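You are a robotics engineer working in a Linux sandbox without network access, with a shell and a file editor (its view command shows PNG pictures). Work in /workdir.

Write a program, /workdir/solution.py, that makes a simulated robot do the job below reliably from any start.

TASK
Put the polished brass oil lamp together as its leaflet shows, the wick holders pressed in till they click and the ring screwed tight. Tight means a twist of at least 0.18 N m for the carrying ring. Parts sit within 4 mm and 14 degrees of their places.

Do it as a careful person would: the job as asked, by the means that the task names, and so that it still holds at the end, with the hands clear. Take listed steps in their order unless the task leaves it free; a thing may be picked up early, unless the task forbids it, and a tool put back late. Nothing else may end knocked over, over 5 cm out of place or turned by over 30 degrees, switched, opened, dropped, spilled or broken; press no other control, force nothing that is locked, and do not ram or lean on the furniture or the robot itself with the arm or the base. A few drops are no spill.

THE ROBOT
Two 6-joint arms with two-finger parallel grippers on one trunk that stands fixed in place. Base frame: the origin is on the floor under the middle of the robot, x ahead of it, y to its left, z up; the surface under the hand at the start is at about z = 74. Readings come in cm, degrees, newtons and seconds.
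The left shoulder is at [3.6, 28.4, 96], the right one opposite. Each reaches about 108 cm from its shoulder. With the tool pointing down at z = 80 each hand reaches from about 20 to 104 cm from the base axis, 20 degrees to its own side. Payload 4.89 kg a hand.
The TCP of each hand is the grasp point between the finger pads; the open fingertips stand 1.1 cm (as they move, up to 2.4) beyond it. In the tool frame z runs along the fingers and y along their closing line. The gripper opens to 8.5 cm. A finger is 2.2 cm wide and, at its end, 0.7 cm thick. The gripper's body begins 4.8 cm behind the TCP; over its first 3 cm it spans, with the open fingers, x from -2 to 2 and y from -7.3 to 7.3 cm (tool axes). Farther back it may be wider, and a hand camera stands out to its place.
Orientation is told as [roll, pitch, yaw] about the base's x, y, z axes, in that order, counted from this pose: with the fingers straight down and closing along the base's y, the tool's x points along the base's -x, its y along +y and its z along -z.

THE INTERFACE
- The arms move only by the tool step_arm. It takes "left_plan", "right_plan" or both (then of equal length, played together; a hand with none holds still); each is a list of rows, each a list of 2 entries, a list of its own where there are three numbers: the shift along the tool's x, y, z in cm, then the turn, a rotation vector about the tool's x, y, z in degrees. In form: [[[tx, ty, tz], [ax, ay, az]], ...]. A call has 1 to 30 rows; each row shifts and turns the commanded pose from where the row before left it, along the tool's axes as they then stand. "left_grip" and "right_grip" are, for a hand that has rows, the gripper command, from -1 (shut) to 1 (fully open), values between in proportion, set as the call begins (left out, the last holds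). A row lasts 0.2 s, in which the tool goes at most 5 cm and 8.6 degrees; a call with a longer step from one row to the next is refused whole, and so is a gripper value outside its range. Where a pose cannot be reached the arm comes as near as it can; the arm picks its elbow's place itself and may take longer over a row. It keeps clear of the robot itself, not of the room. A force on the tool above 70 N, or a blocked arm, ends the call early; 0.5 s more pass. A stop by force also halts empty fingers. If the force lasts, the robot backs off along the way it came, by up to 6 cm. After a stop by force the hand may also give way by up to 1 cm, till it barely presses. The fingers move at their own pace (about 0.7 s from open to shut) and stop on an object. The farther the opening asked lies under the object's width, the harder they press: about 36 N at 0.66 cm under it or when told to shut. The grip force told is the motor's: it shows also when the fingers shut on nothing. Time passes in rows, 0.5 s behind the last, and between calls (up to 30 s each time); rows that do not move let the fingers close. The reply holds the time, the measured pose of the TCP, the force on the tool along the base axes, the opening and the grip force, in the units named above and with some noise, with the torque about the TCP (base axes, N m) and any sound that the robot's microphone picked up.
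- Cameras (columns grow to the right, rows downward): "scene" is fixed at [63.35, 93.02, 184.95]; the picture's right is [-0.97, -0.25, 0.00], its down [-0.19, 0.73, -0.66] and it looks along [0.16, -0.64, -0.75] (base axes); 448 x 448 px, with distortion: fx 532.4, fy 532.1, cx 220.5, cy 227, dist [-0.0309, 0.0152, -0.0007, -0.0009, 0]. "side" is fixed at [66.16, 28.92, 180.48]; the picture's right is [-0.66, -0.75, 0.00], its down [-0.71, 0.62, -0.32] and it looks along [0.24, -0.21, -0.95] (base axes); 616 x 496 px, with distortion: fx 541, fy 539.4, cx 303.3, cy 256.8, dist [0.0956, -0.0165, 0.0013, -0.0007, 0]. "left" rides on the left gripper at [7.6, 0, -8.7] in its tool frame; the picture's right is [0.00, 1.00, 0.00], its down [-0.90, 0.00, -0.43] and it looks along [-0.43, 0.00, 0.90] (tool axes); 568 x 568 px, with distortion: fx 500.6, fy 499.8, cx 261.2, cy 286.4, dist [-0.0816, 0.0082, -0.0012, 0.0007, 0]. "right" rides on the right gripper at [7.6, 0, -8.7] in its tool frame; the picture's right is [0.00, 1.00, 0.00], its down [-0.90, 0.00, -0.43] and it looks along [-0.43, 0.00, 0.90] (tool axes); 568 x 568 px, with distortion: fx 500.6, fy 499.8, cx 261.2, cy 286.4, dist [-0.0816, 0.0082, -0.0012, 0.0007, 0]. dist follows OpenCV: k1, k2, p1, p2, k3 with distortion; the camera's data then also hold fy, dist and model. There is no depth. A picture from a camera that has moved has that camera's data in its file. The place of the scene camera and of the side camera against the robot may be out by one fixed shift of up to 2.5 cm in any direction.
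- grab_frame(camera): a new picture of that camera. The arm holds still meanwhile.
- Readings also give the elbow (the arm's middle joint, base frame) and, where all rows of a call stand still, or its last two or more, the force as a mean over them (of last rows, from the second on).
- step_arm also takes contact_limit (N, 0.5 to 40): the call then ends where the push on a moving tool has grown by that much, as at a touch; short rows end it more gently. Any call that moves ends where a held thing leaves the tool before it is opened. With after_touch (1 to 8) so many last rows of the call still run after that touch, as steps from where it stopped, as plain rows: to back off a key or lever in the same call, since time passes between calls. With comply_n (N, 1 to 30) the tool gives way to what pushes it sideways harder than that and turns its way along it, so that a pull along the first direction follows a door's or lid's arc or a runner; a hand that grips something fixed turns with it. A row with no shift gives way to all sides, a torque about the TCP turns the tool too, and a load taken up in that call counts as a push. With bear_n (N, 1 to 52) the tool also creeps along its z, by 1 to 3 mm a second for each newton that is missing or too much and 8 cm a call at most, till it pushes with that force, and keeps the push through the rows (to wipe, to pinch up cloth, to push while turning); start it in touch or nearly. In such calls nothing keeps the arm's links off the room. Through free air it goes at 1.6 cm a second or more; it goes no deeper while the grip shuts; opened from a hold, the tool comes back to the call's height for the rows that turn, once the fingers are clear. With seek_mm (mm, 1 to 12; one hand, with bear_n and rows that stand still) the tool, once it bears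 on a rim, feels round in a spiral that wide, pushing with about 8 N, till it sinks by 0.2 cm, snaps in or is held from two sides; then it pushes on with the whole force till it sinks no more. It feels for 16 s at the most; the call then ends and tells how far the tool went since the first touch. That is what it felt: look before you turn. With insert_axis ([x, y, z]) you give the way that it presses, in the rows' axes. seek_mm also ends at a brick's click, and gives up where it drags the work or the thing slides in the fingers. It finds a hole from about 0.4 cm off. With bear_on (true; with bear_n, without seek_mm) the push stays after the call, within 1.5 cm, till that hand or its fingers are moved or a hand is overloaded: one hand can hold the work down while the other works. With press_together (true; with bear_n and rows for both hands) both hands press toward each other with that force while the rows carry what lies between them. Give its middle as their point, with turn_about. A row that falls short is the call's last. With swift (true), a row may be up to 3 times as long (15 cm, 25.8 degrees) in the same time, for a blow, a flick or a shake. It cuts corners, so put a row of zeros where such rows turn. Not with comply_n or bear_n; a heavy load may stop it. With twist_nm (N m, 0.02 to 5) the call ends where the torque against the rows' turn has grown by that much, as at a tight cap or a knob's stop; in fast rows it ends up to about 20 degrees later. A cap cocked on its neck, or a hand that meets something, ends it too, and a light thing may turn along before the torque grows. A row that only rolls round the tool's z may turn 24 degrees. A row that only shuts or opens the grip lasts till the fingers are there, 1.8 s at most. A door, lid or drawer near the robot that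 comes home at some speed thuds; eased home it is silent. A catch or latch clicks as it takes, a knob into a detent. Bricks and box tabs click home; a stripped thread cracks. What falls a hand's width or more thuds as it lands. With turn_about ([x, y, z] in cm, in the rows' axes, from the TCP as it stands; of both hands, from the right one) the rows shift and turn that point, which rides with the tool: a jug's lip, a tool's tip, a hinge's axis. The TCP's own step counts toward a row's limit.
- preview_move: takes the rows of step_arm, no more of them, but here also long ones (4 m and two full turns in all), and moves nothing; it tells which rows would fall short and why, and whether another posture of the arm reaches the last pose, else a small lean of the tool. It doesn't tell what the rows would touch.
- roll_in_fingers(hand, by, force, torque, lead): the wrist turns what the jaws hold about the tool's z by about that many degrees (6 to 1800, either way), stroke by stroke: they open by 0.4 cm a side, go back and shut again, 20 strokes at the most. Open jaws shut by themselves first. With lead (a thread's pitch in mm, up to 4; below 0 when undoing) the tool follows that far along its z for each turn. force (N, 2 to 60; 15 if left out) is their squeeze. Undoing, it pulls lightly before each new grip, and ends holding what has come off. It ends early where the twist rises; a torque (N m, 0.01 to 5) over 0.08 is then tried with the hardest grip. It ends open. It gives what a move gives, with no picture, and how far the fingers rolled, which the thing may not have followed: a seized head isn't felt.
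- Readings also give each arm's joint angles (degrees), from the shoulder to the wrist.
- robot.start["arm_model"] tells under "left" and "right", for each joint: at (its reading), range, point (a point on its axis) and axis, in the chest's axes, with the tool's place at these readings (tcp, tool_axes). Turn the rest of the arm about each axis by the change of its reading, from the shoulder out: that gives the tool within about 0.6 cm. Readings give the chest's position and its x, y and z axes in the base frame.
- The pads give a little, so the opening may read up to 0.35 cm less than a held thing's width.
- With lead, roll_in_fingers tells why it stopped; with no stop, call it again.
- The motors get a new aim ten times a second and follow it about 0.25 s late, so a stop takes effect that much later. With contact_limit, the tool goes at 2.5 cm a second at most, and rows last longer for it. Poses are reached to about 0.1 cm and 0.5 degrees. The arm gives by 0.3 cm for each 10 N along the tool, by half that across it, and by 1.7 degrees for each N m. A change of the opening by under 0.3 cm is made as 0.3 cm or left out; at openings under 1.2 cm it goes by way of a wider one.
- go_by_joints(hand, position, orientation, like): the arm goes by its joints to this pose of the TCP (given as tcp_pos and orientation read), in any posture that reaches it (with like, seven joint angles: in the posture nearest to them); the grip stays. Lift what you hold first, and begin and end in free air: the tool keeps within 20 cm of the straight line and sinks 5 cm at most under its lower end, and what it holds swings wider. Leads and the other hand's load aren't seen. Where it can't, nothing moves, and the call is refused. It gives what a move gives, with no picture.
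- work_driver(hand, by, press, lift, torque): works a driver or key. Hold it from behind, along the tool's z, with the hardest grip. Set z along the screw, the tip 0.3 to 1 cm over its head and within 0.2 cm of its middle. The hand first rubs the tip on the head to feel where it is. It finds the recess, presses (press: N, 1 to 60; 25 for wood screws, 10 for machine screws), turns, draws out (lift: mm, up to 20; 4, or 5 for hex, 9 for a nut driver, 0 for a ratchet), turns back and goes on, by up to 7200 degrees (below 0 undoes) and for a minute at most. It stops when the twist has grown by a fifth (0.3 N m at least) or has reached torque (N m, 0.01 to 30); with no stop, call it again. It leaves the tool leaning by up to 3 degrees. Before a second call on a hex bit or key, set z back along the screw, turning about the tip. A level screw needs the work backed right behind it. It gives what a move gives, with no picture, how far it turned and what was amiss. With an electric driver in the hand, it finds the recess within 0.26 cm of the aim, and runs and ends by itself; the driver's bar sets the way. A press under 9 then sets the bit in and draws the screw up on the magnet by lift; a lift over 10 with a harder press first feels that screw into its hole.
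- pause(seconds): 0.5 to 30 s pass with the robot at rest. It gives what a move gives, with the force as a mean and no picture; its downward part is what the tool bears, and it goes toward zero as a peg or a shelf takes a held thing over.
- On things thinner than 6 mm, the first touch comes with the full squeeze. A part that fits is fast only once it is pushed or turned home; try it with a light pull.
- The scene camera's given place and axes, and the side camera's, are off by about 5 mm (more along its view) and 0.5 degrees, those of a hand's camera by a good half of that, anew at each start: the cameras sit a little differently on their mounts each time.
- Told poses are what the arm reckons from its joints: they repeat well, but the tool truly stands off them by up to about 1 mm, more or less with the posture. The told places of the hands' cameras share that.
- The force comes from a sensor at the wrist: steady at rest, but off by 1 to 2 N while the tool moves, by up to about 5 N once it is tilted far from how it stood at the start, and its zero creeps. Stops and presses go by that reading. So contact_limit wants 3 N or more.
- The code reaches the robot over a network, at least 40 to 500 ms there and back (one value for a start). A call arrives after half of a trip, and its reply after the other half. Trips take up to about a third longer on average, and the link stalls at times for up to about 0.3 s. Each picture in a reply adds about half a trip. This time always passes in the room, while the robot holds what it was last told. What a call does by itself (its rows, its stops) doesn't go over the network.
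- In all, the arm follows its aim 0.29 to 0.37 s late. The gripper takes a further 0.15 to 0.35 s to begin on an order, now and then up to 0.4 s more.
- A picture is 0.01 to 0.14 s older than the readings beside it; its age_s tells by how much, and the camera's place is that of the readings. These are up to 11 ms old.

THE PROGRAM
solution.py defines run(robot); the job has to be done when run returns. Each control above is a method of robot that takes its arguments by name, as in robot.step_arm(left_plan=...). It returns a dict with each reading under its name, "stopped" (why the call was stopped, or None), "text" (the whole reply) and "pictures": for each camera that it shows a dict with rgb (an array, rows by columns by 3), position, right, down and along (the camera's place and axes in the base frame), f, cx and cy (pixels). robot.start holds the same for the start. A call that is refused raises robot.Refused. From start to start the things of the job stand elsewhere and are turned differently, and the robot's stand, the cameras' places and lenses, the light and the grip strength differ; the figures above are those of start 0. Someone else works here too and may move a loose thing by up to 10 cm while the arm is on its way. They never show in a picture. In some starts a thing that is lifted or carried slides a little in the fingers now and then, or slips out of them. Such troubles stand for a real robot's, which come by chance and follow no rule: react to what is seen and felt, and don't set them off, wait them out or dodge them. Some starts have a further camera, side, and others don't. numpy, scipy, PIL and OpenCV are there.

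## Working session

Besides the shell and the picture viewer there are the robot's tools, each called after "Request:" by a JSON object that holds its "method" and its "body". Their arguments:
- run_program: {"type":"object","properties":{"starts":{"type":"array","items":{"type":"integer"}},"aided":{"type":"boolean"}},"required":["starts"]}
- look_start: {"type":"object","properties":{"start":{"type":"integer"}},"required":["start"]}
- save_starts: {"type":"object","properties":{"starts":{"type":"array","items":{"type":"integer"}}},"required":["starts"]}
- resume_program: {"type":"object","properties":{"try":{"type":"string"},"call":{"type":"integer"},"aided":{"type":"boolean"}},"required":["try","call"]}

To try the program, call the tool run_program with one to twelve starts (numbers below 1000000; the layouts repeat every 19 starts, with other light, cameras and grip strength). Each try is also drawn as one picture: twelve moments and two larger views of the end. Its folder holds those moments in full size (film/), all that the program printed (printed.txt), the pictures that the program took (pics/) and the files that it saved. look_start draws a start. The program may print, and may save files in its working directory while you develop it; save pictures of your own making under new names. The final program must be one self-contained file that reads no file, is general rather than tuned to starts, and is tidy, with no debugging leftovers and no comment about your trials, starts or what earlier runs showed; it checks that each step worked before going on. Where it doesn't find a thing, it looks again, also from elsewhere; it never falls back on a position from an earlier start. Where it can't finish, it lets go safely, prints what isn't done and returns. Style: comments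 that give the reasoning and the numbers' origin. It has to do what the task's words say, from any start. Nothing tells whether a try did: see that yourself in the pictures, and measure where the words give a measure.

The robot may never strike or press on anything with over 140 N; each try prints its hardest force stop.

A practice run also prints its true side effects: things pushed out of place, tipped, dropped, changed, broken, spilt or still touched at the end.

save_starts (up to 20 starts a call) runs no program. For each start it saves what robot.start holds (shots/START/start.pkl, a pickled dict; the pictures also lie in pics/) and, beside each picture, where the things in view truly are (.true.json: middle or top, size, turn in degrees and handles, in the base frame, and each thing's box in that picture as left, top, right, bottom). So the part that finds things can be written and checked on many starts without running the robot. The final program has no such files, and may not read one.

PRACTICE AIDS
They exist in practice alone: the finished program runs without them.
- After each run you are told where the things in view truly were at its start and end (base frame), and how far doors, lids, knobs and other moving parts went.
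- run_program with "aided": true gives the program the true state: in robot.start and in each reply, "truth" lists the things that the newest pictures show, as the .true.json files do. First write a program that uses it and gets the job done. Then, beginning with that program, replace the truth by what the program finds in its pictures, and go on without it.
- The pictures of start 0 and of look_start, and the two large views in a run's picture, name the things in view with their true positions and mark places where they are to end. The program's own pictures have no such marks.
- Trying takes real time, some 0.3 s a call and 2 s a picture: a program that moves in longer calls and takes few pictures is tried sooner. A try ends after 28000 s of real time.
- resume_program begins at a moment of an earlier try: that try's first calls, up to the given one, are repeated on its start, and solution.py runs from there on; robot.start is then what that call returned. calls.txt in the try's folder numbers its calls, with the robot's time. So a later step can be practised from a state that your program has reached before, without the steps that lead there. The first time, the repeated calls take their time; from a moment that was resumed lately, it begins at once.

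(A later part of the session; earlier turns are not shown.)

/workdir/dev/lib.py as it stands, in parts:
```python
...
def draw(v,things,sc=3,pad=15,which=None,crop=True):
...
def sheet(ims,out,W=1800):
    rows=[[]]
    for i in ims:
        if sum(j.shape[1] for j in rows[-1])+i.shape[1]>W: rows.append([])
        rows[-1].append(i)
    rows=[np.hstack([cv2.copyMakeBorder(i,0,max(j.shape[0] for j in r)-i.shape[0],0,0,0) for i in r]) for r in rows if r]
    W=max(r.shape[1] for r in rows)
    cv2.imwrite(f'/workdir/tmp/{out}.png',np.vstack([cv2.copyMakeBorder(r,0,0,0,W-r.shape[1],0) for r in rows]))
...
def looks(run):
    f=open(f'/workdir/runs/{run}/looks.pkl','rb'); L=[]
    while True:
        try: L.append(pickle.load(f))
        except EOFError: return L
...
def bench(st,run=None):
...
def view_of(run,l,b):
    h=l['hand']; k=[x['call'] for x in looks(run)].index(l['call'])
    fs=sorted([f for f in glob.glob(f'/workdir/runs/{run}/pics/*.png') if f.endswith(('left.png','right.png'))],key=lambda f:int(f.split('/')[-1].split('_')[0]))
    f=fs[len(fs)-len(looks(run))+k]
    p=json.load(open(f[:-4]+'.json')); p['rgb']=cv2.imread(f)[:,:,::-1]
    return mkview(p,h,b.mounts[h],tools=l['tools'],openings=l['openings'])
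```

Request:
{"method": "run_program", "body": {"starts": [138,139,140,141,142,143,144,145,146,147,148,149], "aided": true}}

```text
start 138: the program ran to its end; ended at 1027 s after 500 calls; force stops 0; side effects: none; picture: runs/025_start138/film.png
truly, at the start (base frame, cm): baluster middle [65.6, 25.1, 76.3], turned 5.0 degrees; drip pan middle [78.6, 27.1, 74.9], turned 49.0 degrees; shade bracket middle [71.4, 40.3, 74.7], turned 179.0 degrees; oil font middle [87.2, -4.7, 75.8], turned 22.0 degrees; font lid middle [64.0, 18.3, 76.1], turned -77.0 degrees; lamp shade middle [85.0, -24.2, 78.6], turned -90.0 degrees; lamp shade middle [85.0, -29.8, 78.6], turned -90.0 degrees; wick holder middle [97.0, -22.3, 74.7], turned -156.0 degrees; wick holder middle [61.8, -7.6, 74.7], turned 136.0 degrees; wick holder middle [83.9, -15.2, 74.7], turned 128.0 degrees; wick holder middle [92.5, -33.8, 74.7], turned -13.0 degrees; carrying ring middle [94.6, 19.4, 74.9], turned 152.0 degrees; lamp foot middle [81.0, 10.0, 83.5], turned -90.0 degrees
truly, at the end (base frame, cm): baluster middle [81.0, 10.0, 78.9], turned 4.0 degrees; drip pan middle [81.1, 10.0, 82.1], turned 31.0 degrees; shade bracket middle [81.1, 9.9, 83.7], turned 89.0 degrees; oil font middle [81.1, 10.0, 86.2], turned -1.0 degrees; font lid middle [80.9, 10.0, 90.1], turned -59.0 degrees; lamp shade middle [80.9, 2.4, 87.4], turned -90.0 degrees; lamp shade middle [81.2, 17.6, 87.4], turned -91.0 degrees; wick holder middle [77.0, 6.1, 88.5], turned -121.0 degrees; wick holder middle [85.1, 14.0, 88.6], turned 128.0 degrees; wick holder middle [85.0, 6.0, 88.6], turned -127.0 degrees; wick holder middle [77.1, 14.1, 88.5], turned -137.0 degrees; carrying ring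 middle [81.0, 10.0, 94.9], turned 49.0 degrees
137 font lid: stopped in row 5 (left hand): the held thing left the tool; the commanded pose is now the measured one
493 all on, t = 1008.9

start 139: the program ran to its end; ended at 1045 s after 476 calls; force stops 0; side effects: none; picture: runs/025_start139/film.png
truly, at the start (base frame, cm): baluster middle [91.8, 9.4, 76.3], turned 120.0 degrees; drip pan middle [73.6, 24.1, 74.9], turned -105.0 degrees; shade bracket middle [91.6, 40.7, 74.7], turned -91.0 degrees; oil font middle [72.1, -41.0, 75.8], turned 161.0 degrees; font lid middle [101.7, 26.9, 76.1], turned -119.0 degrees; lamp shade middle [85.0, -29.2, 78.6], turned -90.0 degrees; lamp shade middle [85.0, -34.8, 78.6], turned -90.0 degrees; wick holder middle [67.4, -5.1, 74.7], turned -52.0 degrees; wick holder middle [61.8, -16.7, 74.7], turned 31.0 degrees; wick holder middle [82.8, -13.8, 74.7], turned -91.0 degrees; wick holder middle [67.1, 5.9, 74.7], turned -17.0 degrees; carrying ring middle [82.8, -6.6, 74.9], turned 139.0 degrees; lamp foot middle [81.0, 5.0, 83.5], turned -90.0 degrees
truly, at the end (base frame, cm): baluster middle [81.1, 5.0, 78.9], turned 119.0 degrees; drip pan middle [81.0, 5.0, 82.1], turned -120.0 degrees; shade bracket middle [81.0, 5.0, 83.7], turned 89.0 degrees; oil font middle [81.0, 5.0, 86.2], turned 179.0 degrees; font lid middle [81.0, 5.0, 90.1], turned -133.0 degrees; lamp shade middle [81.1, 12.6, 87.4], turned -91.0 degrees; lamp shade middle [80.9, -2.6, 87.4], turned -91.0 degrees; wick holder middle [77.1, 9.0, 88.6], turned 125.0 degrees; wick holder middle [85.0, 0.9, 88.6], turned -132.0 degrees; wick holder middle [77.0, 1.1, 88.6], turned -138.0 degrees; wick holder middle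 [85.1, 8.9, 88.6], turned 132.0 degrees; carrying ring middle [81.1, 5.0, 94.9], turned 56.0 degrees
469 all on, t = 1026.5

start 140: the program ran to its end; ended at 405 s after 190 calls; force stops 0; side effects: none; picture: runs/025_start140/film.png
truly, at the start (base frame, cm): baluster middle [96.9, 49.1, 76.3], turned -29.0 degrees; drip pan middle [83.6, 36.2, 74.9], turned -9.0 degrees; shade bracket middle [61.2, 33.2, 74.7], turned 92.0 degrees; oil font middle [86.6, -10.2, 75.8], turned -100.0 degrees; font lid middle [69.4, 38.7, 76.1], turned -97.0 degrees; lamp shade middle [85.0, -24.2, 78.6], turned -90.0 degrees; lamp shade middle [85.0, -29.8, 78.6], turned -90.0 degrees; wick holder middle [70.7, 11.7, 74.7], turned -90.0 degrees; wick holder middle [67.9, 4.5, 74.7], turned 127.0 degrees; wick holder middle [74.7, -25.7, 74.7], turned 135.0 degrees; wick holder middle [75.2, 0.4, 74.7], turned 158.0 degrees; carrying ring middle [65.8, -29.2, 74.9], turned 6.0 degrees; lamp foot middle [81.0, 10.0, 83.5], turned -90.0 degrees
truly, at the end (base frame, cm): baluster middle [81.1, 10.0, 78.9], turned -55.0 degrees; drip pan middle [81.1, 10.0, 82.1], turned -26.0 degrees; shade bracket middle [81.1, 10.0, 83.7], turned 90.0 degrees; oil font middle [81.1, 10.0, 86.2], turned -91.0 degrees; font lid middle [72.0, 12.8, 75.8], turned -148.0 degrees; lamp shade middle [85.0, -24.2, 78.6], turned -90.0 degrees; lamp shade middle [85.0, -29.8, 78.6], turned -90.0 degrees; wick holder middle [74.6, 13.4, 74.8], turned -153.0 degrees; wick holder middle [67.9, 4.5, 74.7], turned 127.0 degrees; wick holder middle [74.7, -25.7, 74.7], turned 135.0 degrees; wick holder middle [75.2, 0.4, 74.7], turned 158.0 degrees; carrying ring middle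 [65.8, -29.2, 74.9], turned 6.0 degrees
41 baluster: it is not where it was
150 font lid: stopped in row 5 (left hand): the held thing left the tool; the commanded pose is now the measured one
171 font lid: stopped in row 9 (left hand): the held thing left the tool; the commanded pose is now the measured one
188 Stopped: no hand can get the font lid to its place. Not done: font lid, carrying ring, wick holder, wick holder, wick holder, wick holder, lamp shade, lamp shade.

start 141: the program ran to its end; ended at 1156 s after 523 calls; force stops 0; side effects: none; picture: runs/025_start141/film.png
truly, at the start (base frame, cm): baluster middle [67.8, 26.6, 76.3], turned -121.0 degrees; drip pan middle [85.6, 25.8, 74.9], turned -89.0 degrees; shade bracket middle [86.9, 38.0, 74.7], turned 172.0 degrees; oil font middle [88.4, -6.6, 75.8], turned -32.0 degrees; font lid middle [62.2, 43.8, 76.1], turned 164.0 degrees; lamp shade middle [85.0, -24.2, 78.6], turned -90.0 degrees; lamp shade middle [85.0, -29.8, 78.6], turned -90.0 degrees; wick holder middle [92.7, 7.9, 74.7], turned 2.0 degrees; wick holder middle [77.4, -38.9, 74.7], turned 151.0 degrees; wick holder middle [84.2, -17.6, 74.7], turned -143.0 degrees; wick holder middle [70.8, 0.0, 74.7], turned 158.0 degrees; carrying ring middle [70.9, -30.8, 74.9], turned -41.0 degrees; lamp foot middle [81.0, 10.0, 83.5], turned -90.0 degrees
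truly, at the end (base frame, cm): baluster middle [81.2, 9.9, 78.9], turned -137.0 degrees; drip pan middle [81.1, 10.0, 82.1], turned -104.0 degrees; shade bracket middle [81.1, 9.9, 83.7], turned 90.0 degrees; oil font middle [81.1, 9.9, 86.2], turned 0.0 degrees; font lid middle [81.1, 9.9, 90.1], turned 133.0 degrees; lamp shade middle [81.2, 2.3, 87.4], turned -89.0 degrees; lamp shade middle [81.1, 17.5, 87.4], turned -90.0 degrees; wick holder middle [77.1, 13.9, 88.5], turned 19.0 degrees; wick holder middle [85.1, 5.9, 88.6], turned -141.0 degrees; wick holder middle [77.1, 5.9, 88.6], turned -174.0 degrees; wick holder middle [85.1, 13.9, 88.6], turned 135.0 degrees; carrying ring middle [81.1, 10.0, 94.9], turned 52.0 degrees
41 wick holder: it is not where it was
414 wick holder: it is not where it was
516 all on, t = 1137.7

start 142: the program ran to its end; ended at 952 s after 447 calls; force stops 0; side effects: none; picture: runs/025_start142/film.png
truly, at the start (base frame, cm): baluster middle [66.4, 6.3, 76.3], turned -85.0 degrees; drip pan middle [95.8, 34.8, 74.9], turned -135.0 degrees; shade bracket middle [72.2, 46.8, 74.7], turned -179.0 degrees; oil font middle [81.1, -12.3, 75.8], turned 59.0 degrees; font lid middle [66.7, 28.5, 76.1], turned -176.0 degrees; lamp shade middle [85.0, -29.2, 78.6], turned -90.0 degrees; lamp shade middle [85.0, -34.8, 78.6], turned -90.0 degrees; wick holder middle [69.8, 13.7, 74.7], turned -12.0 degrees; wick holder middle [64.6, -5.3, 74.7], turned -109.0 degrees; wick holder middle [93.1, -30.8, 74.7], turned 37.0 degrees; wick holder middle [63.2, -31.9, 74.7], turned -128.0 degrees; carrying ring middle [84.3, 20.8, 74.9], turned 160.0 degrees; lamp foot middle [81.0, 5.0, 83.5], turned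 -90.0 degrees; oil lamp leaflet middle [103.3, -6.0, 87.3], turned -89.0 degrees
truly, at the end (base frame, cm): baluster middle [81.1, 4.9, 78.9], turned -84.0 degrees; drip pan middle [81.1, 4.9, 82.1], turned -150.0 degrees; shade bracket middle [81.1, 4.9, 83.7], turned 90.0 degrees; oil font middle [81.1, 4.9, 86.2], turned 90.0 degrees; font lid middle [81.1, 4.9, 90.1], turned 173.0 degrees; lamp shade middle [81.1, 12.4, 87.4], turned -90.0 degrees; lamp shade middle [81.0, -2.7, 87.4], turned -91.0 degrees; wick holder middle [77.1, 8.9, 88.5], turned -166.0 degrees; wick holder middle [85.1, 8.9, 88.6], turned 134.0 degrees; wick holder middle [77.1, 0.9, 88.5], turned 164.0 degrees; wick holder middle [85.1, 0.9, 88.6], turned -135.0 degrees; carrying ring middle [81.1, 5.0, 94.9], turned 52.0 degrees
440 all on, t = 934.7

start 143: the program ran to its end; ended at 1190 s after 573 calls; force stops 0; side effects: none; picture: runs/025_start143/film.png
truly, at the start (base frame, cm): baluster middle [70.4, 12.2, 76.3], turned 93.0 degrees; drip pan middle [89.0, 31.6, 74.9], turned -65.0 degrees; shade bracket middle [90.3, 55.3, 74.7], turned 70.0 degrees; oil font middle [85.3, -9.4, 75.8], turned -157.0 degrees; font lid middle [73.9, 40.3, 76.1], turned 114.0 degrees; lamp shade middle [90.0, -19.2, 78.6], turned -90.0 degrees; lamp shade middle [90.0, -24.8, 78.6], turned -90.0 degrees; wick holder middle [80.1, -27.8, 74.7], turned -156.0 degrees; wick holder middle [98.9, 9.2, 74.7], turned 17.0 degrees; wick holder middle [66.4, 26.7, 74.7], turned -77.0 degrees; wick holder middle [66.5, -18.9, 74.7], turned 35.0 degrees; carrying ring middle [67.8, -2.0, 74.9], turned 172.0 degrees; lamp foot middle [86.0, 15.0, 83.5], turned -90.0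 degrees
truly, at the end (base frame, cm): baluster middle [86.1, 15.0, 78.9], turned 99.0 degrees; drip pan middle [86.1, 14.9, 82.1], turned -78.0 degrees; shade bracket middle [86.1, 14.9, 83.7], turned -90.0 degrees; oil font middle [86.0, 15.0, 86.2], turned 180.0 degrees; font lid middle [86.0, 14.9, 90.1], turned 87.0 degrees; lamp shade middle [86.1, 7.4, 87.4], turned -90.0 degrees; lamp shade middle [86.1, 22.5, 87.4], turned -91.0 degrees; wick holder middle [90.0, 11.0, 88.6], turned -121.0 degrees; wick holder middle [82.0, 11.0, 88.5], turned -129.0 degrees; wick holder middle [90.0, 19.0, 88.6], turned 131.0 degrees; wick holder middle [82.0, 19.0, 88.5], turned 93.0 degrees; carrying ring middle [86.0, 15.0, 94.9], turned 50.0 degrees
81 drip pan: it is not where it was
183 carrying ring: stopped in row 5 (right hand): the held thing left the tool; the commanded pose is now the measured one
320 wick holder: stopped in row 4 (left hand): the held thing left the tool; the commanded pose is now the measured one
469 wick holder: the fingers met something
566 all on, t = 1174.8

start 144: the program ran to its end; ended at 1061 s after 490 calls; force stops 0; side effects: none; picture: runs/025_start144/film.png
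truly, at the start (base frame, cm): baluster middle [72.8, 15.0, 76.3], turned 10.0 degrees; drip pan middle [93.2, 22.4, 74.9], turned 54.0 degrees; shade bracket middle [98.0, 45.6, 74.7], turned -166.0 degrees; oil font middle [86.2, -16.6, 75.8], turned 104.0 degrees; font lid middle [73.6, 29.0, 76.1], turned -77.0 degrees; lamp shade middle [90.0, -29.2, 78.6], turned -90.0 degrees; lamp shade middle [90.0, -34.8, 78.6], turned -90.0 degrees; wick holder middle [72.7, -7.6, 74.7], turned 158.0 degrees; wick holder middle [100.1, 0.2, 74.7], turned -60.0 degrees; wick holder middle [66.1, -26.3, 74.7], turned -105.0 degrees; wick holder middle [65.6, -18.6, 74.7], turned 68.0 degrees; carrying ring middle [73.6, 0.1, 74.9], turned -52.0 degrees; lamp foot middle [86.0, 5.0, 83.5], turned -90.0 degrees
truly, at the end (base frame, cm): baluster middle [86.1, 5.0, 78.9], turned -3.0 degrees; drip pan middle [86.0, 4.9, 82.1], turned 38.0 degrees; shade bracket middle [86.1, 4.9, 83.7], turned 90.0 degrees; oil font middle [86.1, 5.0, 86.2], turned 90.0 degrees; font lid middle [86.0, 5.0, 90.1], turned -92.0 degrees; lamp shade middle [86.0, 12.6, 87.4], turned -89.0 degrees; lamp shade middle [86.1, -2.7, 87.4], turned -90.0 degrees; wick holder middle [82.0, 1.0, 88.6], turned -136.0 degrees; wick holder middle [90.1, 9.0, 88.6], turned 143.0 degrees; wick holder middle [82.1, 9.0, 88.6], turned -137.0 degrees; wick holder middle [90.0, 1.0, 88.6], turned -135.0 degrees; carrying ring middle [86.0, 5.1, 94.9], turned 55.0 degrees
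483 all on, t = 1043.0

start 145: the program ran to its end; ended at 1123 s after 505 calls; force stops 0; side effects: none; picture: runs/025_start145/film.png
truly, at the start (base frame, cm): baluster middle [65.9, 7.8, 76.3], turned -89.0 degrees; drip pan middle [92.5, 27.6, 74.9], turned -126.0 degrees; shade bracket middle [75.3, 33.1, 74.7], turned 96.0 degrees; oil font middle [77.2, -20.5, 75.8], turned -79.0 degrees; font lid middle [69.0, 19.6, 76.1], turned -100.0 degrees; lamp shade middle [85.0, -29.2, 78.6], turned -90.0 degrees; lamp shade middle [85.0, -34.8, 78.6], turned -90.0 degrees; wick holder middle [86.2, -13.8, 74.7], turned 50.0 degrees; wick holder middle [59.0, 1.3, 74.7], turned -43.0 degrees; wick holder middle [77.0, -36.4, 74.7], turned 109.0 degrees; wick holder middle [71.3, 10.2, 74.7], turned 77.0 degrees; carrying ring middle [81.8, -7.3, 74.9], turned 1.0 degrees; lamp foot middle [81.0, 5.0, 83.5], turned -90.0 degrees
truly, at the end (base frame, cm): baluster middle [81.1, 4.9, 78.9], turned -88.0 degrees; drip pan middle [80.9, 4.9, 82.1], turned -142.0 degrees; shade bracket middle [81.0, 4.9, 83.7], turned -91.0 degrees; oil font middle [80.9, 4.9, 86.2], turned -91.0 degrees; font lid middle [81.0, 4.9, 90.1], turned -114.0 degrees; lamp shade middle [81.0, 12.5, 87.4], turned -90.0 degrees; lamp shade middle [80.9, -2.6, 87.4], turned -90.0 degrees; wick holder middle [84.9, 0.9, 88.6], turned -138.0 degrees; wick holder middle [85.0, 8.9, 88.6], turned 129.0 degrees; wick holder middle [77.0, 8.9, 88.5], turned -151.0 degrees; wick holder middle [76.9, 0.9, 88.5], turned -174.0 degrees; carrying ring middle [81.0, 5.0, 94.9], turned 48.0 degrees
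91 shade bracket: stopped in row 9 (left hand): the held thing left the tool; the commanded pose is now the measured one
498 all on, t = 1097.5

start 146: the program ran to its end; ended at 1194 s after 479 calls; force stops 0; side effects: none; picture: runs/025_start146/film.png
truly, at the start (base frame, cm): baluster middle [70.4, 58.4, 76.3], turned -118.0 degrees; drip pan middle [80.2, 36.3, 74.9], turned -8.0 degrees; shade bracket middle [101.2, 54.9, 74.7], turned -52.0 degrees; oil font middle [65.8, 13.7, 75.8], turned -23.0 degrees; font lid middle [67.9, 50.0, 76.1], turned 0.0 degrees; lamp shade middle [85.0, -19.2, 78.6], turned -90.0 degrees; lamp shade middle [85.0, -24.8, 78.6], turned -90.0 degrees; wick holder middle [86.1, -5.5, 74.7], turned -159.0 degrees; wick holder middle [72.5, -17.0, 74.7], turned -60.0 degrees; wick holder middle [89.0, -12.7, 74.7], turned -175.0 degrees; wick holder middle [76.0, -1.0, 74.7], turned 133.0 degrees; carrying ring middle [78.9, -7.7, 74.9], turned -64.0 degrees; lamp foot middle [81.0, 15.0, 83.5], turned -90.0 degrees
truly, at the end (base frame, cm): baluster middle [81.0, 14.9, 78.9], turned -162.0 degrees; drip pan middle [80.9, 15.0, 82.1], turned -21.0 degrees; shade bracket middle [81.0, 15.0, 83.7], turned -89.0 degrees; oil font middle [81.0, 15.0, 86.2], turned 1.0 degrees; font lid middle [81.0, 15.0, 90.1], turned -29.0 degrees; lamp shade middle [81.2, 7.5, 87.4], turned -88.0 degrees; lamp shade middle [80.7, 22.6, 87.4], turned -89.0 degrees; wick holder middle [77.1, 11.0, 88.6], turned 170.0 degrees; wick holder middle [85.1, 11.1, 88.6], turned -120.0 degrees; wick holder middle [76.9, 19.0, 88.5], turned -155.0 degrees; wick holder middle [84.9, 19.1, 88.6], turned 138.0 degrees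; carrying ring middle [81.0, 14.9, 94.9], turned -125.0 degrees
472 all on, t = 1169.5

start 147: the program ran to its end; ended at 1285 s after 520 calls; force stops 0; side effects: none; picture: runs/025_start147/film.png
truly, at the start (base frame, cm): baluster middle [68.1, 36.8, 76.3], turned -157.0 degrees; drip pan middle [95.2, 23.7, 74.9], turned -155.0 degrees; shade bracket middle [110.1, 38.8, 74.7], turned -168.0 degrees; oil font middle [91.0, -16.0, 75.8], turned 150.0 degrees; font lid middle [76.1, 35.5, 76.1], turned 119.0 degrees; lamp shade middle [90.0, -29.2, 78.6], turned -90.0 degrees; lamp shade middle [90.0, -34.8, 78.6], turned -90.0 degrees; wick holder middle [75.2, -2.6, 74.7], turned -77.0 degrees; wick holder middle [96.0, -28.1, 74.7], turned -140.0 degrees; wick holder middle [79.2, -19.5, 74.7], turned 176.0 degrees; wick holder middle [108.9, -35.3, 74.7], turned -146.0 degrees; carrying ring middle [71.3, 5.8, 74.9], turned 52.0 degrees; lamp foot middle [86.0, 5.0, 83.5], turned -90.0 degrees
truly, at the end (base frame, cm): baluster middle [86.1, 5.0, 78.9], turned 171.0 degrees; drip pan middle [86.1, 5.0, 82.1], turned -172.0 degrees; shade bracket middle [86.1, 5.1, 83.7], turned 90.0 degrees; oil font middle [86.1, 5.0, 86.2], turned -180.0 degrees; font lid middle [86.1, 5.0, 90.1], turned 105.0 degrees; lamp shade middle [86.1, 12.6, 87.4], turned -90.0 degrees; lamp shade middle [86.1, -2.5, 87.4], turned -90.0 degrees; wick holder middle [90.1, 1.0, 88.6], turned -137.0 degrees; wick holder middle [82.1, 1.0, 88.6], turned 173.0 degrees; wick holder middle [90.0, 9.0, 88.6], turned 127.0 degrees; wick holder middle [82.0, 9.0, 88.5], turned 155.0 degrees; carrying ring middle [86.0, 5.1, 94.9], turned 55.0 degrees
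513 all on, t = 1265.1

start 148: the program ran to its end; ended at 1247 s after 525 calls; force stops 0; side effects: none; picture: runs/025_start148/film.png
truly, at the start (base frame, cm): baluster middle [63.1, 36.7, 76.3], turned 129.0 degrees; drip pan middle [83.9, 36.0, 74.9], turned 165.0 degrees; shade bracket middle [70.7, 39.3, 74.7], turned -78.0 degrees; oil font middle [64.3, 11.5, 75.8], turned 18.0 degrees; font lid middle [78.2, 63.1, 76.1], turned -42.0 degrees; lamp shade middle [85.0, -14.2, 78.6], turned -90.0 degrees; lamp shade middle [85.0, -19.8, 78.6], turned -90.0 degrees; wick holder middle [70.0, 26.4, 74.7], turned 155.0 degrees; wick holder middle [84.6, 7.4, 74.7], turned 147.0 degrees; wick holder middle [78.7, -16.5, 74.7], turned -80.0 degrees; wick holder middle [95.1, -5.2, 74.7], turned 18.0 degrees; carrying ring middle [60.3, -8.2, 74.9], turned 28.0 degrees; lamp foot middle [81.0, 20.0, 83.5], turned -90.0 degrees
truly, at the end (base frame, cm): baluster middle [81.0, 20.0, 78.9], turned 110.0 degrees; drip pan middle [81.0, 20.0, 82.1], turned 164.0 degrees; shade bracket middle [81.1, 20.1, 83.7], turned 89.0 degrees; oil font middle [81.1, 20.0, 86.2], turned -1.0 degrees; font lid middle [81.1, 20.0, 90.1], turned -74.0 degrees; lamp shade middle [81.2, 27.6, 87.4], turned -91.0 degrees; lamp shade middle [81.0, 12.5, 87.4], turned -91.0 degrees; wick holder middle [85.1, 24.0, 88.6], turned 136.0 degrees; wick holder middle [85.0, 16.0, 88.6], turned -109.0 degrees; wick holder middle [77.0, 16.1, 88.5], turned -172.0 degrees; wick holder middle [77.1, 24.1, 88.6], turned -142.0 degrees; carrying ring middle [81.0, 20.1, 94.9], turned 64.0 degrees
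88 shade bracket: it is not where it was
518 all on, t = 1228.3

start 149: the program ran to its end; ended at 1204 s after 544 calls; force stops 0; side effects: none; picture: runs/025_start149/film.png
truly, at the start (base frame, cm): baluster middle [95.5, 35.8, 76.3], turned -87.0 degrees; drip pan middle [82.4, 30.2, 74.9], turned 12.0 degrees; shade bracket middle [64.4, 36.7, 74.7], turned 76.0 degrees; oil font middle [92.5, -11.0, 75.8], turned -1.0 degrees; font lid middle [72.4, 43.5, 76.1], turned -64.0 degrees; lamp shade middle [85.0, -24.2, 78.6], turned -90.0 degrees; lamp shade middle [85.0, -29.8, 78.6], turned -90.0 degrees; wick holder middle [84.1, -7.5, 74.7], turned 28.0 degrees; wick holder middle [60.2, -21.1, 74.7], turned 86.0 degrees; wick holder middle [74.3, -26.0, 74.7], turned 175.0 degrees; wick holder middle [72.7, 0.0, 74.7], turned 172.0 degrees; carrying ring middle [64.1, 17.4, 74.9], turned 113.0 degrees; lamp foot middle [81.0, 10.0, 83.5], turned -90.0 degrees
truly, at the end (base frame, cm): baluster middle [81.0, 9.9, 78.9], turned -102.0 degrees; drip pan middle [81.0, 9.9, 82.1], turned -7.0 degrees; shade bracket middle [81.0, 9.9, 83.7], turned 89.0 degrees; oil font middle [81.0, 9.9, 86.2], turned -1.0 degrees; font lid middle [81.0, 9.9, 90.1], turned -95.0 degrees; lamp shade middle [80.9, 2.4, 87.4], turned -90.0 degrees; lamp shade middle [81.0, 17.5, 87.4], turned -90.0 degrees; wick holder middle [77.1, 14.0, 88.5], turned -52.0 degrees; wick holder middle [85.1, 13.9, 88.6], turned -19.0 degrees; wick holder middle [77.0, 6.0, 88.5], turned -158.0 degrees; wick holder middle [85.0, 5.9, 88.6], turned -136.0 degrees; carrying ring middle [81.0, 10.0, 94.9], turned 50.0 degrees
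269 wick holder: stopped in row 6 (left hand): the held thing left the tool; the commanded pose is now the measured one
364 wick holder: it is not where it was
379 wick holder: stopped in row 5 (left hand): the held thing left the tool; the commanded pose is now the measured one
537 all on, t = 1185.4
```

```bash
cd /workdir; grep -n "" runs/025_start140/log.txt | sed -n '/^2[0-9][0-9]:171 /,$p' | cut -c1-250 | head -40; cd dev; cat > t_140.py <<'EOF'
from lib import *
run='025_start140'; LL=looks(run); ims=[]
for l in LL[-4:]:
    b=bench(l); v=view_of(run,l,b); ims.append(draw(v,b.things,1,crop=False)[60:500,60:500])
sheet(ims,'a')
EOF
python3 t_140.py; grep -h "#   inspect" ../runs/025_*/log.txt | awk '{print $3,$5,$6}' | sort -k1,1 -k2,2n | awk '{a[$1]=a[$1]" "$2"/"$3} END {for(k in a) print k,a[k]}'
```

```text
225:171 348.8 L 13  [82.15, 21.92, 95.72] h-4 l-9 F [0.2, 0.5, 0.3] [-0.06, -0.01, 0.01] 0.0 stopped in row 9 (left hand): the held thing left the tool; the commanded pose is now the measured one ['heard: thud']
226:# font lid: stopped in row 9 (left hand): the held thing left the tool; the commanded pose is now the measured one
227:172 349.8 L 1 {'grip': -1.0} [82.16, 21.95, 95.69] h-4 l-9 F [0.11, 0.34, 0.29] [-0.05, -0.01, 0.01] 0.0  
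228:173 350.8 L 1  [82.16, 21.95, 95.69] h-4 l-9 F [0.11, 0.33, 0.33] [-0.05, 0.06, 0.01] 0.0  
229:174 351.8 L 1 {'grip': -1.0} [82.16, 21.95, 95.69] h-4 l-9 F [0.12, 0.36, 0.3] [-0.05, 0.07, 0.01] 0.0  
230:175 352.7 L 1  [82.16, 21.95, 95.69] h-4 l-9 F [0.13, 0.38, 0.3] [-0.04, -0.01, 0.01] 0.0  
231:176 354.1 L 1 {'grip': -0.65} [82.16, 21.95, 95.69] h-4 l-9 F [0.13, 0.36, 0.31] [-0.1, 0.02, 0.02] 1.48  
232:177 355.3 L 2  [82.17, 21.9, 98.72] h-4 l-9 F [0.4, 0.3, 0.2] [-0.04, 0.03, -0.01] 1.48  
233:178 357.1 L 1 {'grip': 1.0} [82.16, 21.88, 98.73] h-4 l-9 F [0.3, 0.47, 0.25] [-0.05, 0.02, -0.01] 8.53  
234:179 358.7 L 4  [71.96, 21.96, 99.16] h0 l2 F [0.3, -0.1, 0.3] [0.02, 0.05, 0.0] 8.53  
235:180 picture left UNKNOWN font lid [72.0, 12.8, 75.8] t111 y-148.0 OFF wick holder [-3.85 -1.66 -0.02] tilt +5 true [74.6, 13.4, 74.8] t85 y-153.0
236:#   seated font lid [-0. -0.  0.] 0.0 0
237:181 362.1 L 10  [78.59, 12.65, 99.19] h70 l2 F [-0.2, 0.1, 0.3] [-0.02, -0.03, 0.0] 8.53  
238:182 picture left
239:#   seated font lid [-0. -0.  0.] 0.26 46
240:183 368.4 L 20  [78.59, 31.36, 99.29] h-70 l2 F [-0.3, -0.2, 0.6] [0.06, -0.05, -0.01] 8.53  
241:184 picture left
242:#   seated font lid [-0. -0. -0.] 0.29 7
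243:185 372.8 L 7  [65.85, 31.25, 93.73] h-30 l24 F [-0.4, -0.8, 1.2] [0.15, 0.0, 0.03] 8.53  
244:186 picture left
245:#   seated font lid [-0. -0.  0.] 0.13 68
246:187 378.6 L 9  [65.82, 12.65, 93.55] h30 l24 F [-0.9, 0.3, -0.7] [0.0, -0.15, -0.04] 8.53  
247:188 picture left
248:#   seated font lid [-0. -0.  0.] 0.13 30
249:#   anyhow font lid [72.06 12.89 75.67] 111.09909030595969
250:#    Traceback (most recent call last):
251:  File "solution.py", line 2177, in run
252:    job.mount(steps[0])
253:    ~~~~~~~~~^^^^^^^^^^
254:  File "solution.py", line 2266, in mount
255:    super().mount(kind); DBG.save(kind.name)
256:    ~~~~~~~~~~~~~^^^^^^
257:  File "solution.py", line 1789, in mount
258:    if self.advance(kind, failed):
259:       ~~~~~~~~~~~~^^^^^^^^^^^^^^
260:  File "solution.py", line 1807, in advance
261:    thing, plan = self.choose(kind, self.goals(kind), failed)
262:                  ~~~~~~~~~~~^^^^^^^^^^^^^^^^^^^^^^^^^^^^^^^^
263:  File "solution.py", line 1782, in choose
264:    raise Lost(f'no hand can get the {kind.name} to its place')
wick  0.52/27 0.56/45 0.62/29 0.64/45 0.65/26 0.65/26 0.65/46 0.67/24 0.67/24 0.67/27 0.7/27 0.71/28 0.71/28 0.72/25 0.73/26 0.74/27 0.74/43 0.75/20 0.76/25 0.79/28 0.79/34 0.8/30 0.81/26 0.81/26 0.81/27 0.84/25 0.85/27 0.86/36 0.88/25 0.88/26 0.89/27 0.89/28 0.89/28 0.89/37 0.89/37 0.9/30 0.92/36 0.93/29 0.96/27 0.96/28 0.97/35 0.97/39 1.0/28 1.0/30
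lamp  0.67/123 0.88/98 0.91/124 0.93/120 0.93/122 0.93/125 0.94/124 0.95/123 0.95/98 0.96/120 0.96/124 0.97/107 0.97/121 0.97/128 0.98/120 0.98/122 0.98/123 0.98/128 0.98/129 0.98/91 0.99/126 1.0/100
```

View /workdir/tmp/a.png

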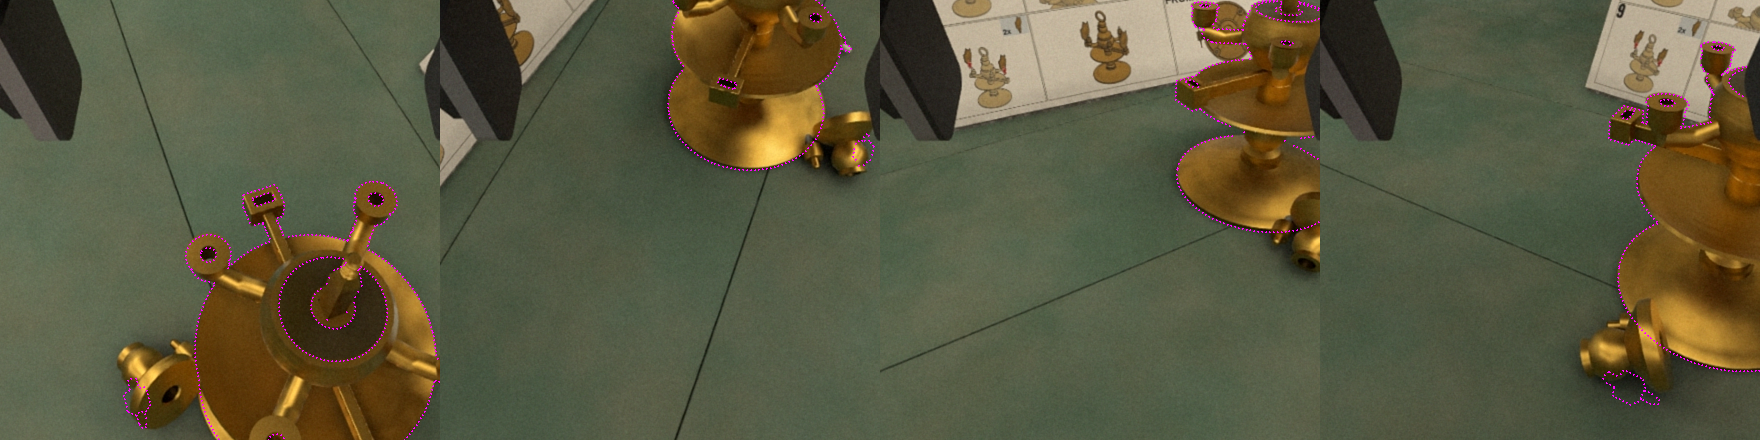

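```bash
cd /workdir/dev; ls; wc -l m*.py; cat mk.sh final.sh mkt.sh lib.py
```

```text
base0.py
dbg.py
e1.py
e2.py
e3.py
e4.py
e5.py
e6.py
ed.py
final.sh
geomfit.py
grid.py
kin0.py
lib.py
lint.py
m0_head.py
m1_mesh.py
m2_parts.py
m3_vision.py
m4_robot.py
m5_find.py
m6_arms.py
m7_plan.py
m8_bench.py
m9_job.py
mk.sh
mkt.sh
mont.py
t1.py
t_140.py
t_any.py
t_cam.py
t_col.py
t_col2.py
t_detect.py
t_far.py
t_geo.py
t_held.py
t_odd.py
t_plan.py
t_shade.py
t_slide.py
t_way.py
    86 m0_head.py
    89 m1_mesh.py
   111 m2_parts.py
   332 m3_vision.py
   176 m4_robot.py
   230 m5_find.py
   198 m6_arms.py
   175 m7_plan.py
   332 m8_bench.py
   462 m9_job.py
    17 mont.py
  2208 total
#!/bin/bash
# mk.sh extra.py [state.pkl] : debugging build
cd /workdir/dev; cat m[0-9]_*.py dbg.py > ../solution.py
if [ -n "$2" ]; then python3 -c "
import pickle,base64,zlib
print('STATE=pickle.loads(__import__(\"zlib\").decompress(__import__(\"base64\").b64decode(%r)))'%base64.b64encode(zlib.compress(open('$2','rb').read())))" >> ../solution.py; else echo 'STATE=None' >> ../solution.py; fi
cat $1 >> ../solution.py; python3 -m py_compile ../solution.py
#!/bin/bash
# final.sh : the program without its debugging prints
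cd /workdir/dev; cat m[0-9]_*.py | grep -v "^ *print('  " > ../solution.py; python3 -m py_compile ../solution.py
#!/bin/bash
# mkt.sh state.pkl N 'python statements run on the loaded job s' : debugging build that stops after N mounts
cd /workdir/dev; ./mk.sh e5.py $1
cat >> ../solution.py <<EOT
_Job2=Job
class Job(_Job2):
    left=$2
    def survey(s):
        super().survey()
        $3
    def mount(s,kind):
        if kind not in s.skip:
            if s.left==0: raise Lost('test ends')
            s.left-=1
        super().mount(kind)
EOT
python3 -m py_compile ../solution.py
import pickle,glob,sys,json,time as _time
for f in sorted(glob.glob('/workdir/dev/m[0-9]_*.py')): exec(compile(open(f).read(),f,'exec'))
np.set_printoptions(precision=2,suppress=True,linewidth=200)
def mkview(p,hand,mount=None,opening=8.5,tools=None,openings=None):
    u, _, vt = np.linalg.svd(np.c_[p['right'], p['down'], p['along']])
    if tools is None:
        tools={h:pose((0,0,300)) for h in HANDS}; tools[hand]=pose(p['position'],u@vt)@inverse(CAMERA)
    v=View(p,hand,mount or Mount(),tools,openings or {h:opening for h in HANDS}); v.rgb=p['rgb']; return v
def draw(v,things,sc=3,pad=15,which=None,crop=True):
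    im=cv2.resize(v.rgb[:,:,::-1].astype(np.uint8),None,fx=sc,fy=sc,interpolation=cv2.INTER_CUBIC); al=[]
    for t in (which or things):
        st=v.stage(t,things)
        if not st: continue
        own,*_=st.outline(0,2.5 if sc>1.5 else 4)
        if not len(own): continue
        uv=(v.project(apply(st.bodies[0][1],own))+.5)*sc-.5; al.append(uv)
        for p in uv: cv2.circle(im,(int(p[0]*4),int(p[1]*4)),4 if sc>1.5 else 2,(255,0,255),-1,shift=2)
    if crop and al:
        al=np.vstack(al); lo=np.maximum(al.min(0)-pad,0).astype(int); hi=(al.max(0)+pad).astype(int); im=im[lo[1]:hi[1],lo[0]:hi[0]]
    return np.ascontiguousarray(im[::-1,::-1])
def sheet(ims,out,W=1800):
    rows=[[]]
    for i in ims:
        if sum(j.shape[1] for j in rows[-1])+i.shape[1]>W: rows.append([])
        rows[-1].append(i)
    rows=[np.hstack([cv2.copyMakeBorder(i,0,max(j.shape[0] for j in r)-i.shape[0],0,0,0) for i in r]) for r in rows if r]
    W=max(r.shape[1] for r in rows)
    cv2.imwrite(f'/workdir/tmp/{out}.png',np.vstack([cv2.copyMakeBorder(r,0,0,0,W-r.shape[1],0) for r in rows]))
def pics(run):
    """pictures of a run as (number, camera, picture dict)"""
    out=[]
    for f in sorted(glob.glob(f'/workdir/runs/{run}/pics/*.png'),key=lambda f:int(f.split('/')[-1].split('_')[0])):
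        n,cam=f.split('/')[-1][:-4].split('_')
        if cam in HANDS:
            p=json.load(open(f[:-4]+'.json')); p['rgb']=cv2.imread(f)[:,:,::-1]; out.append((int(n),cam,p))
    return out
def truth0(start):
    th={}
    for f in glob.glob(f'/workdir/shots/{start%19}/pics/*.true.json'):
        for t in json.load(open(f))['things']: th[(t['name'],tuple(t['centre']))]=t
    return list(th.values())
def looks(run):
    f=open(f'/workdir/runs/{run}/looks.pkl','rb'); L=[]
    while True:
        try: L.append(pickle.load(f))
        except EOFError: return L
KN={k.name:k for k in (FOOT,*STACK,WICK,SHADE,BLOCK,RACK)}
class FakeRobot:
    start={}
def bench(st,run=None):
    b=Job(FakeRobot()); b.things=[]
    for name,T,hand,extra in st['things']:
        T=np.array(T); t=Thing(KN[name],pose(T[:3,3],turn(rotvec(T[:3,:3])))); t.hand=hand; b.things.append(t)
    for t,(name,T,hand,p) in zip(b.things,st['things']):
        if p: t.place=Place(b.things[p[0]],*p[1:])
    b.lamp=[b.things[i] for i in st['lamp']]; b.table=st['table']
    for h in HANDS: b.mounts[h].T=np.array(st['mounts'][h]); b.mounts[h].gains=st.get('gains',{}).get(h,1.0)
    if run: b.leaflet=pickle.load(open(sorted(glob.glob(f'/workdir/runs/{run}/state_*.pkl'))[0],'rb'))['leaflet']
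    return b
def view_of(run,l,b):
    h=l['hand']; k=[x['call'] for x in looks(run)].index(l['call'])
    fs=sorted([f for f in glob.glob(f'/workdir/runs/{run}/pics/*.png') if f.endswith(('left.png','right.png'))],key=lambda f:int(f.split('/')[-1].split('_')[0]))
    f=fs[len(fs)-len(looks(run))+k]
    p=json.load(open(f[:-4]+'.json')); p['rgb']=cv2.imread(f)[:,:,::-1]
    return mkview(p,h,b.mounts[h],tools=l['tools'],openings=l['openings'])
```

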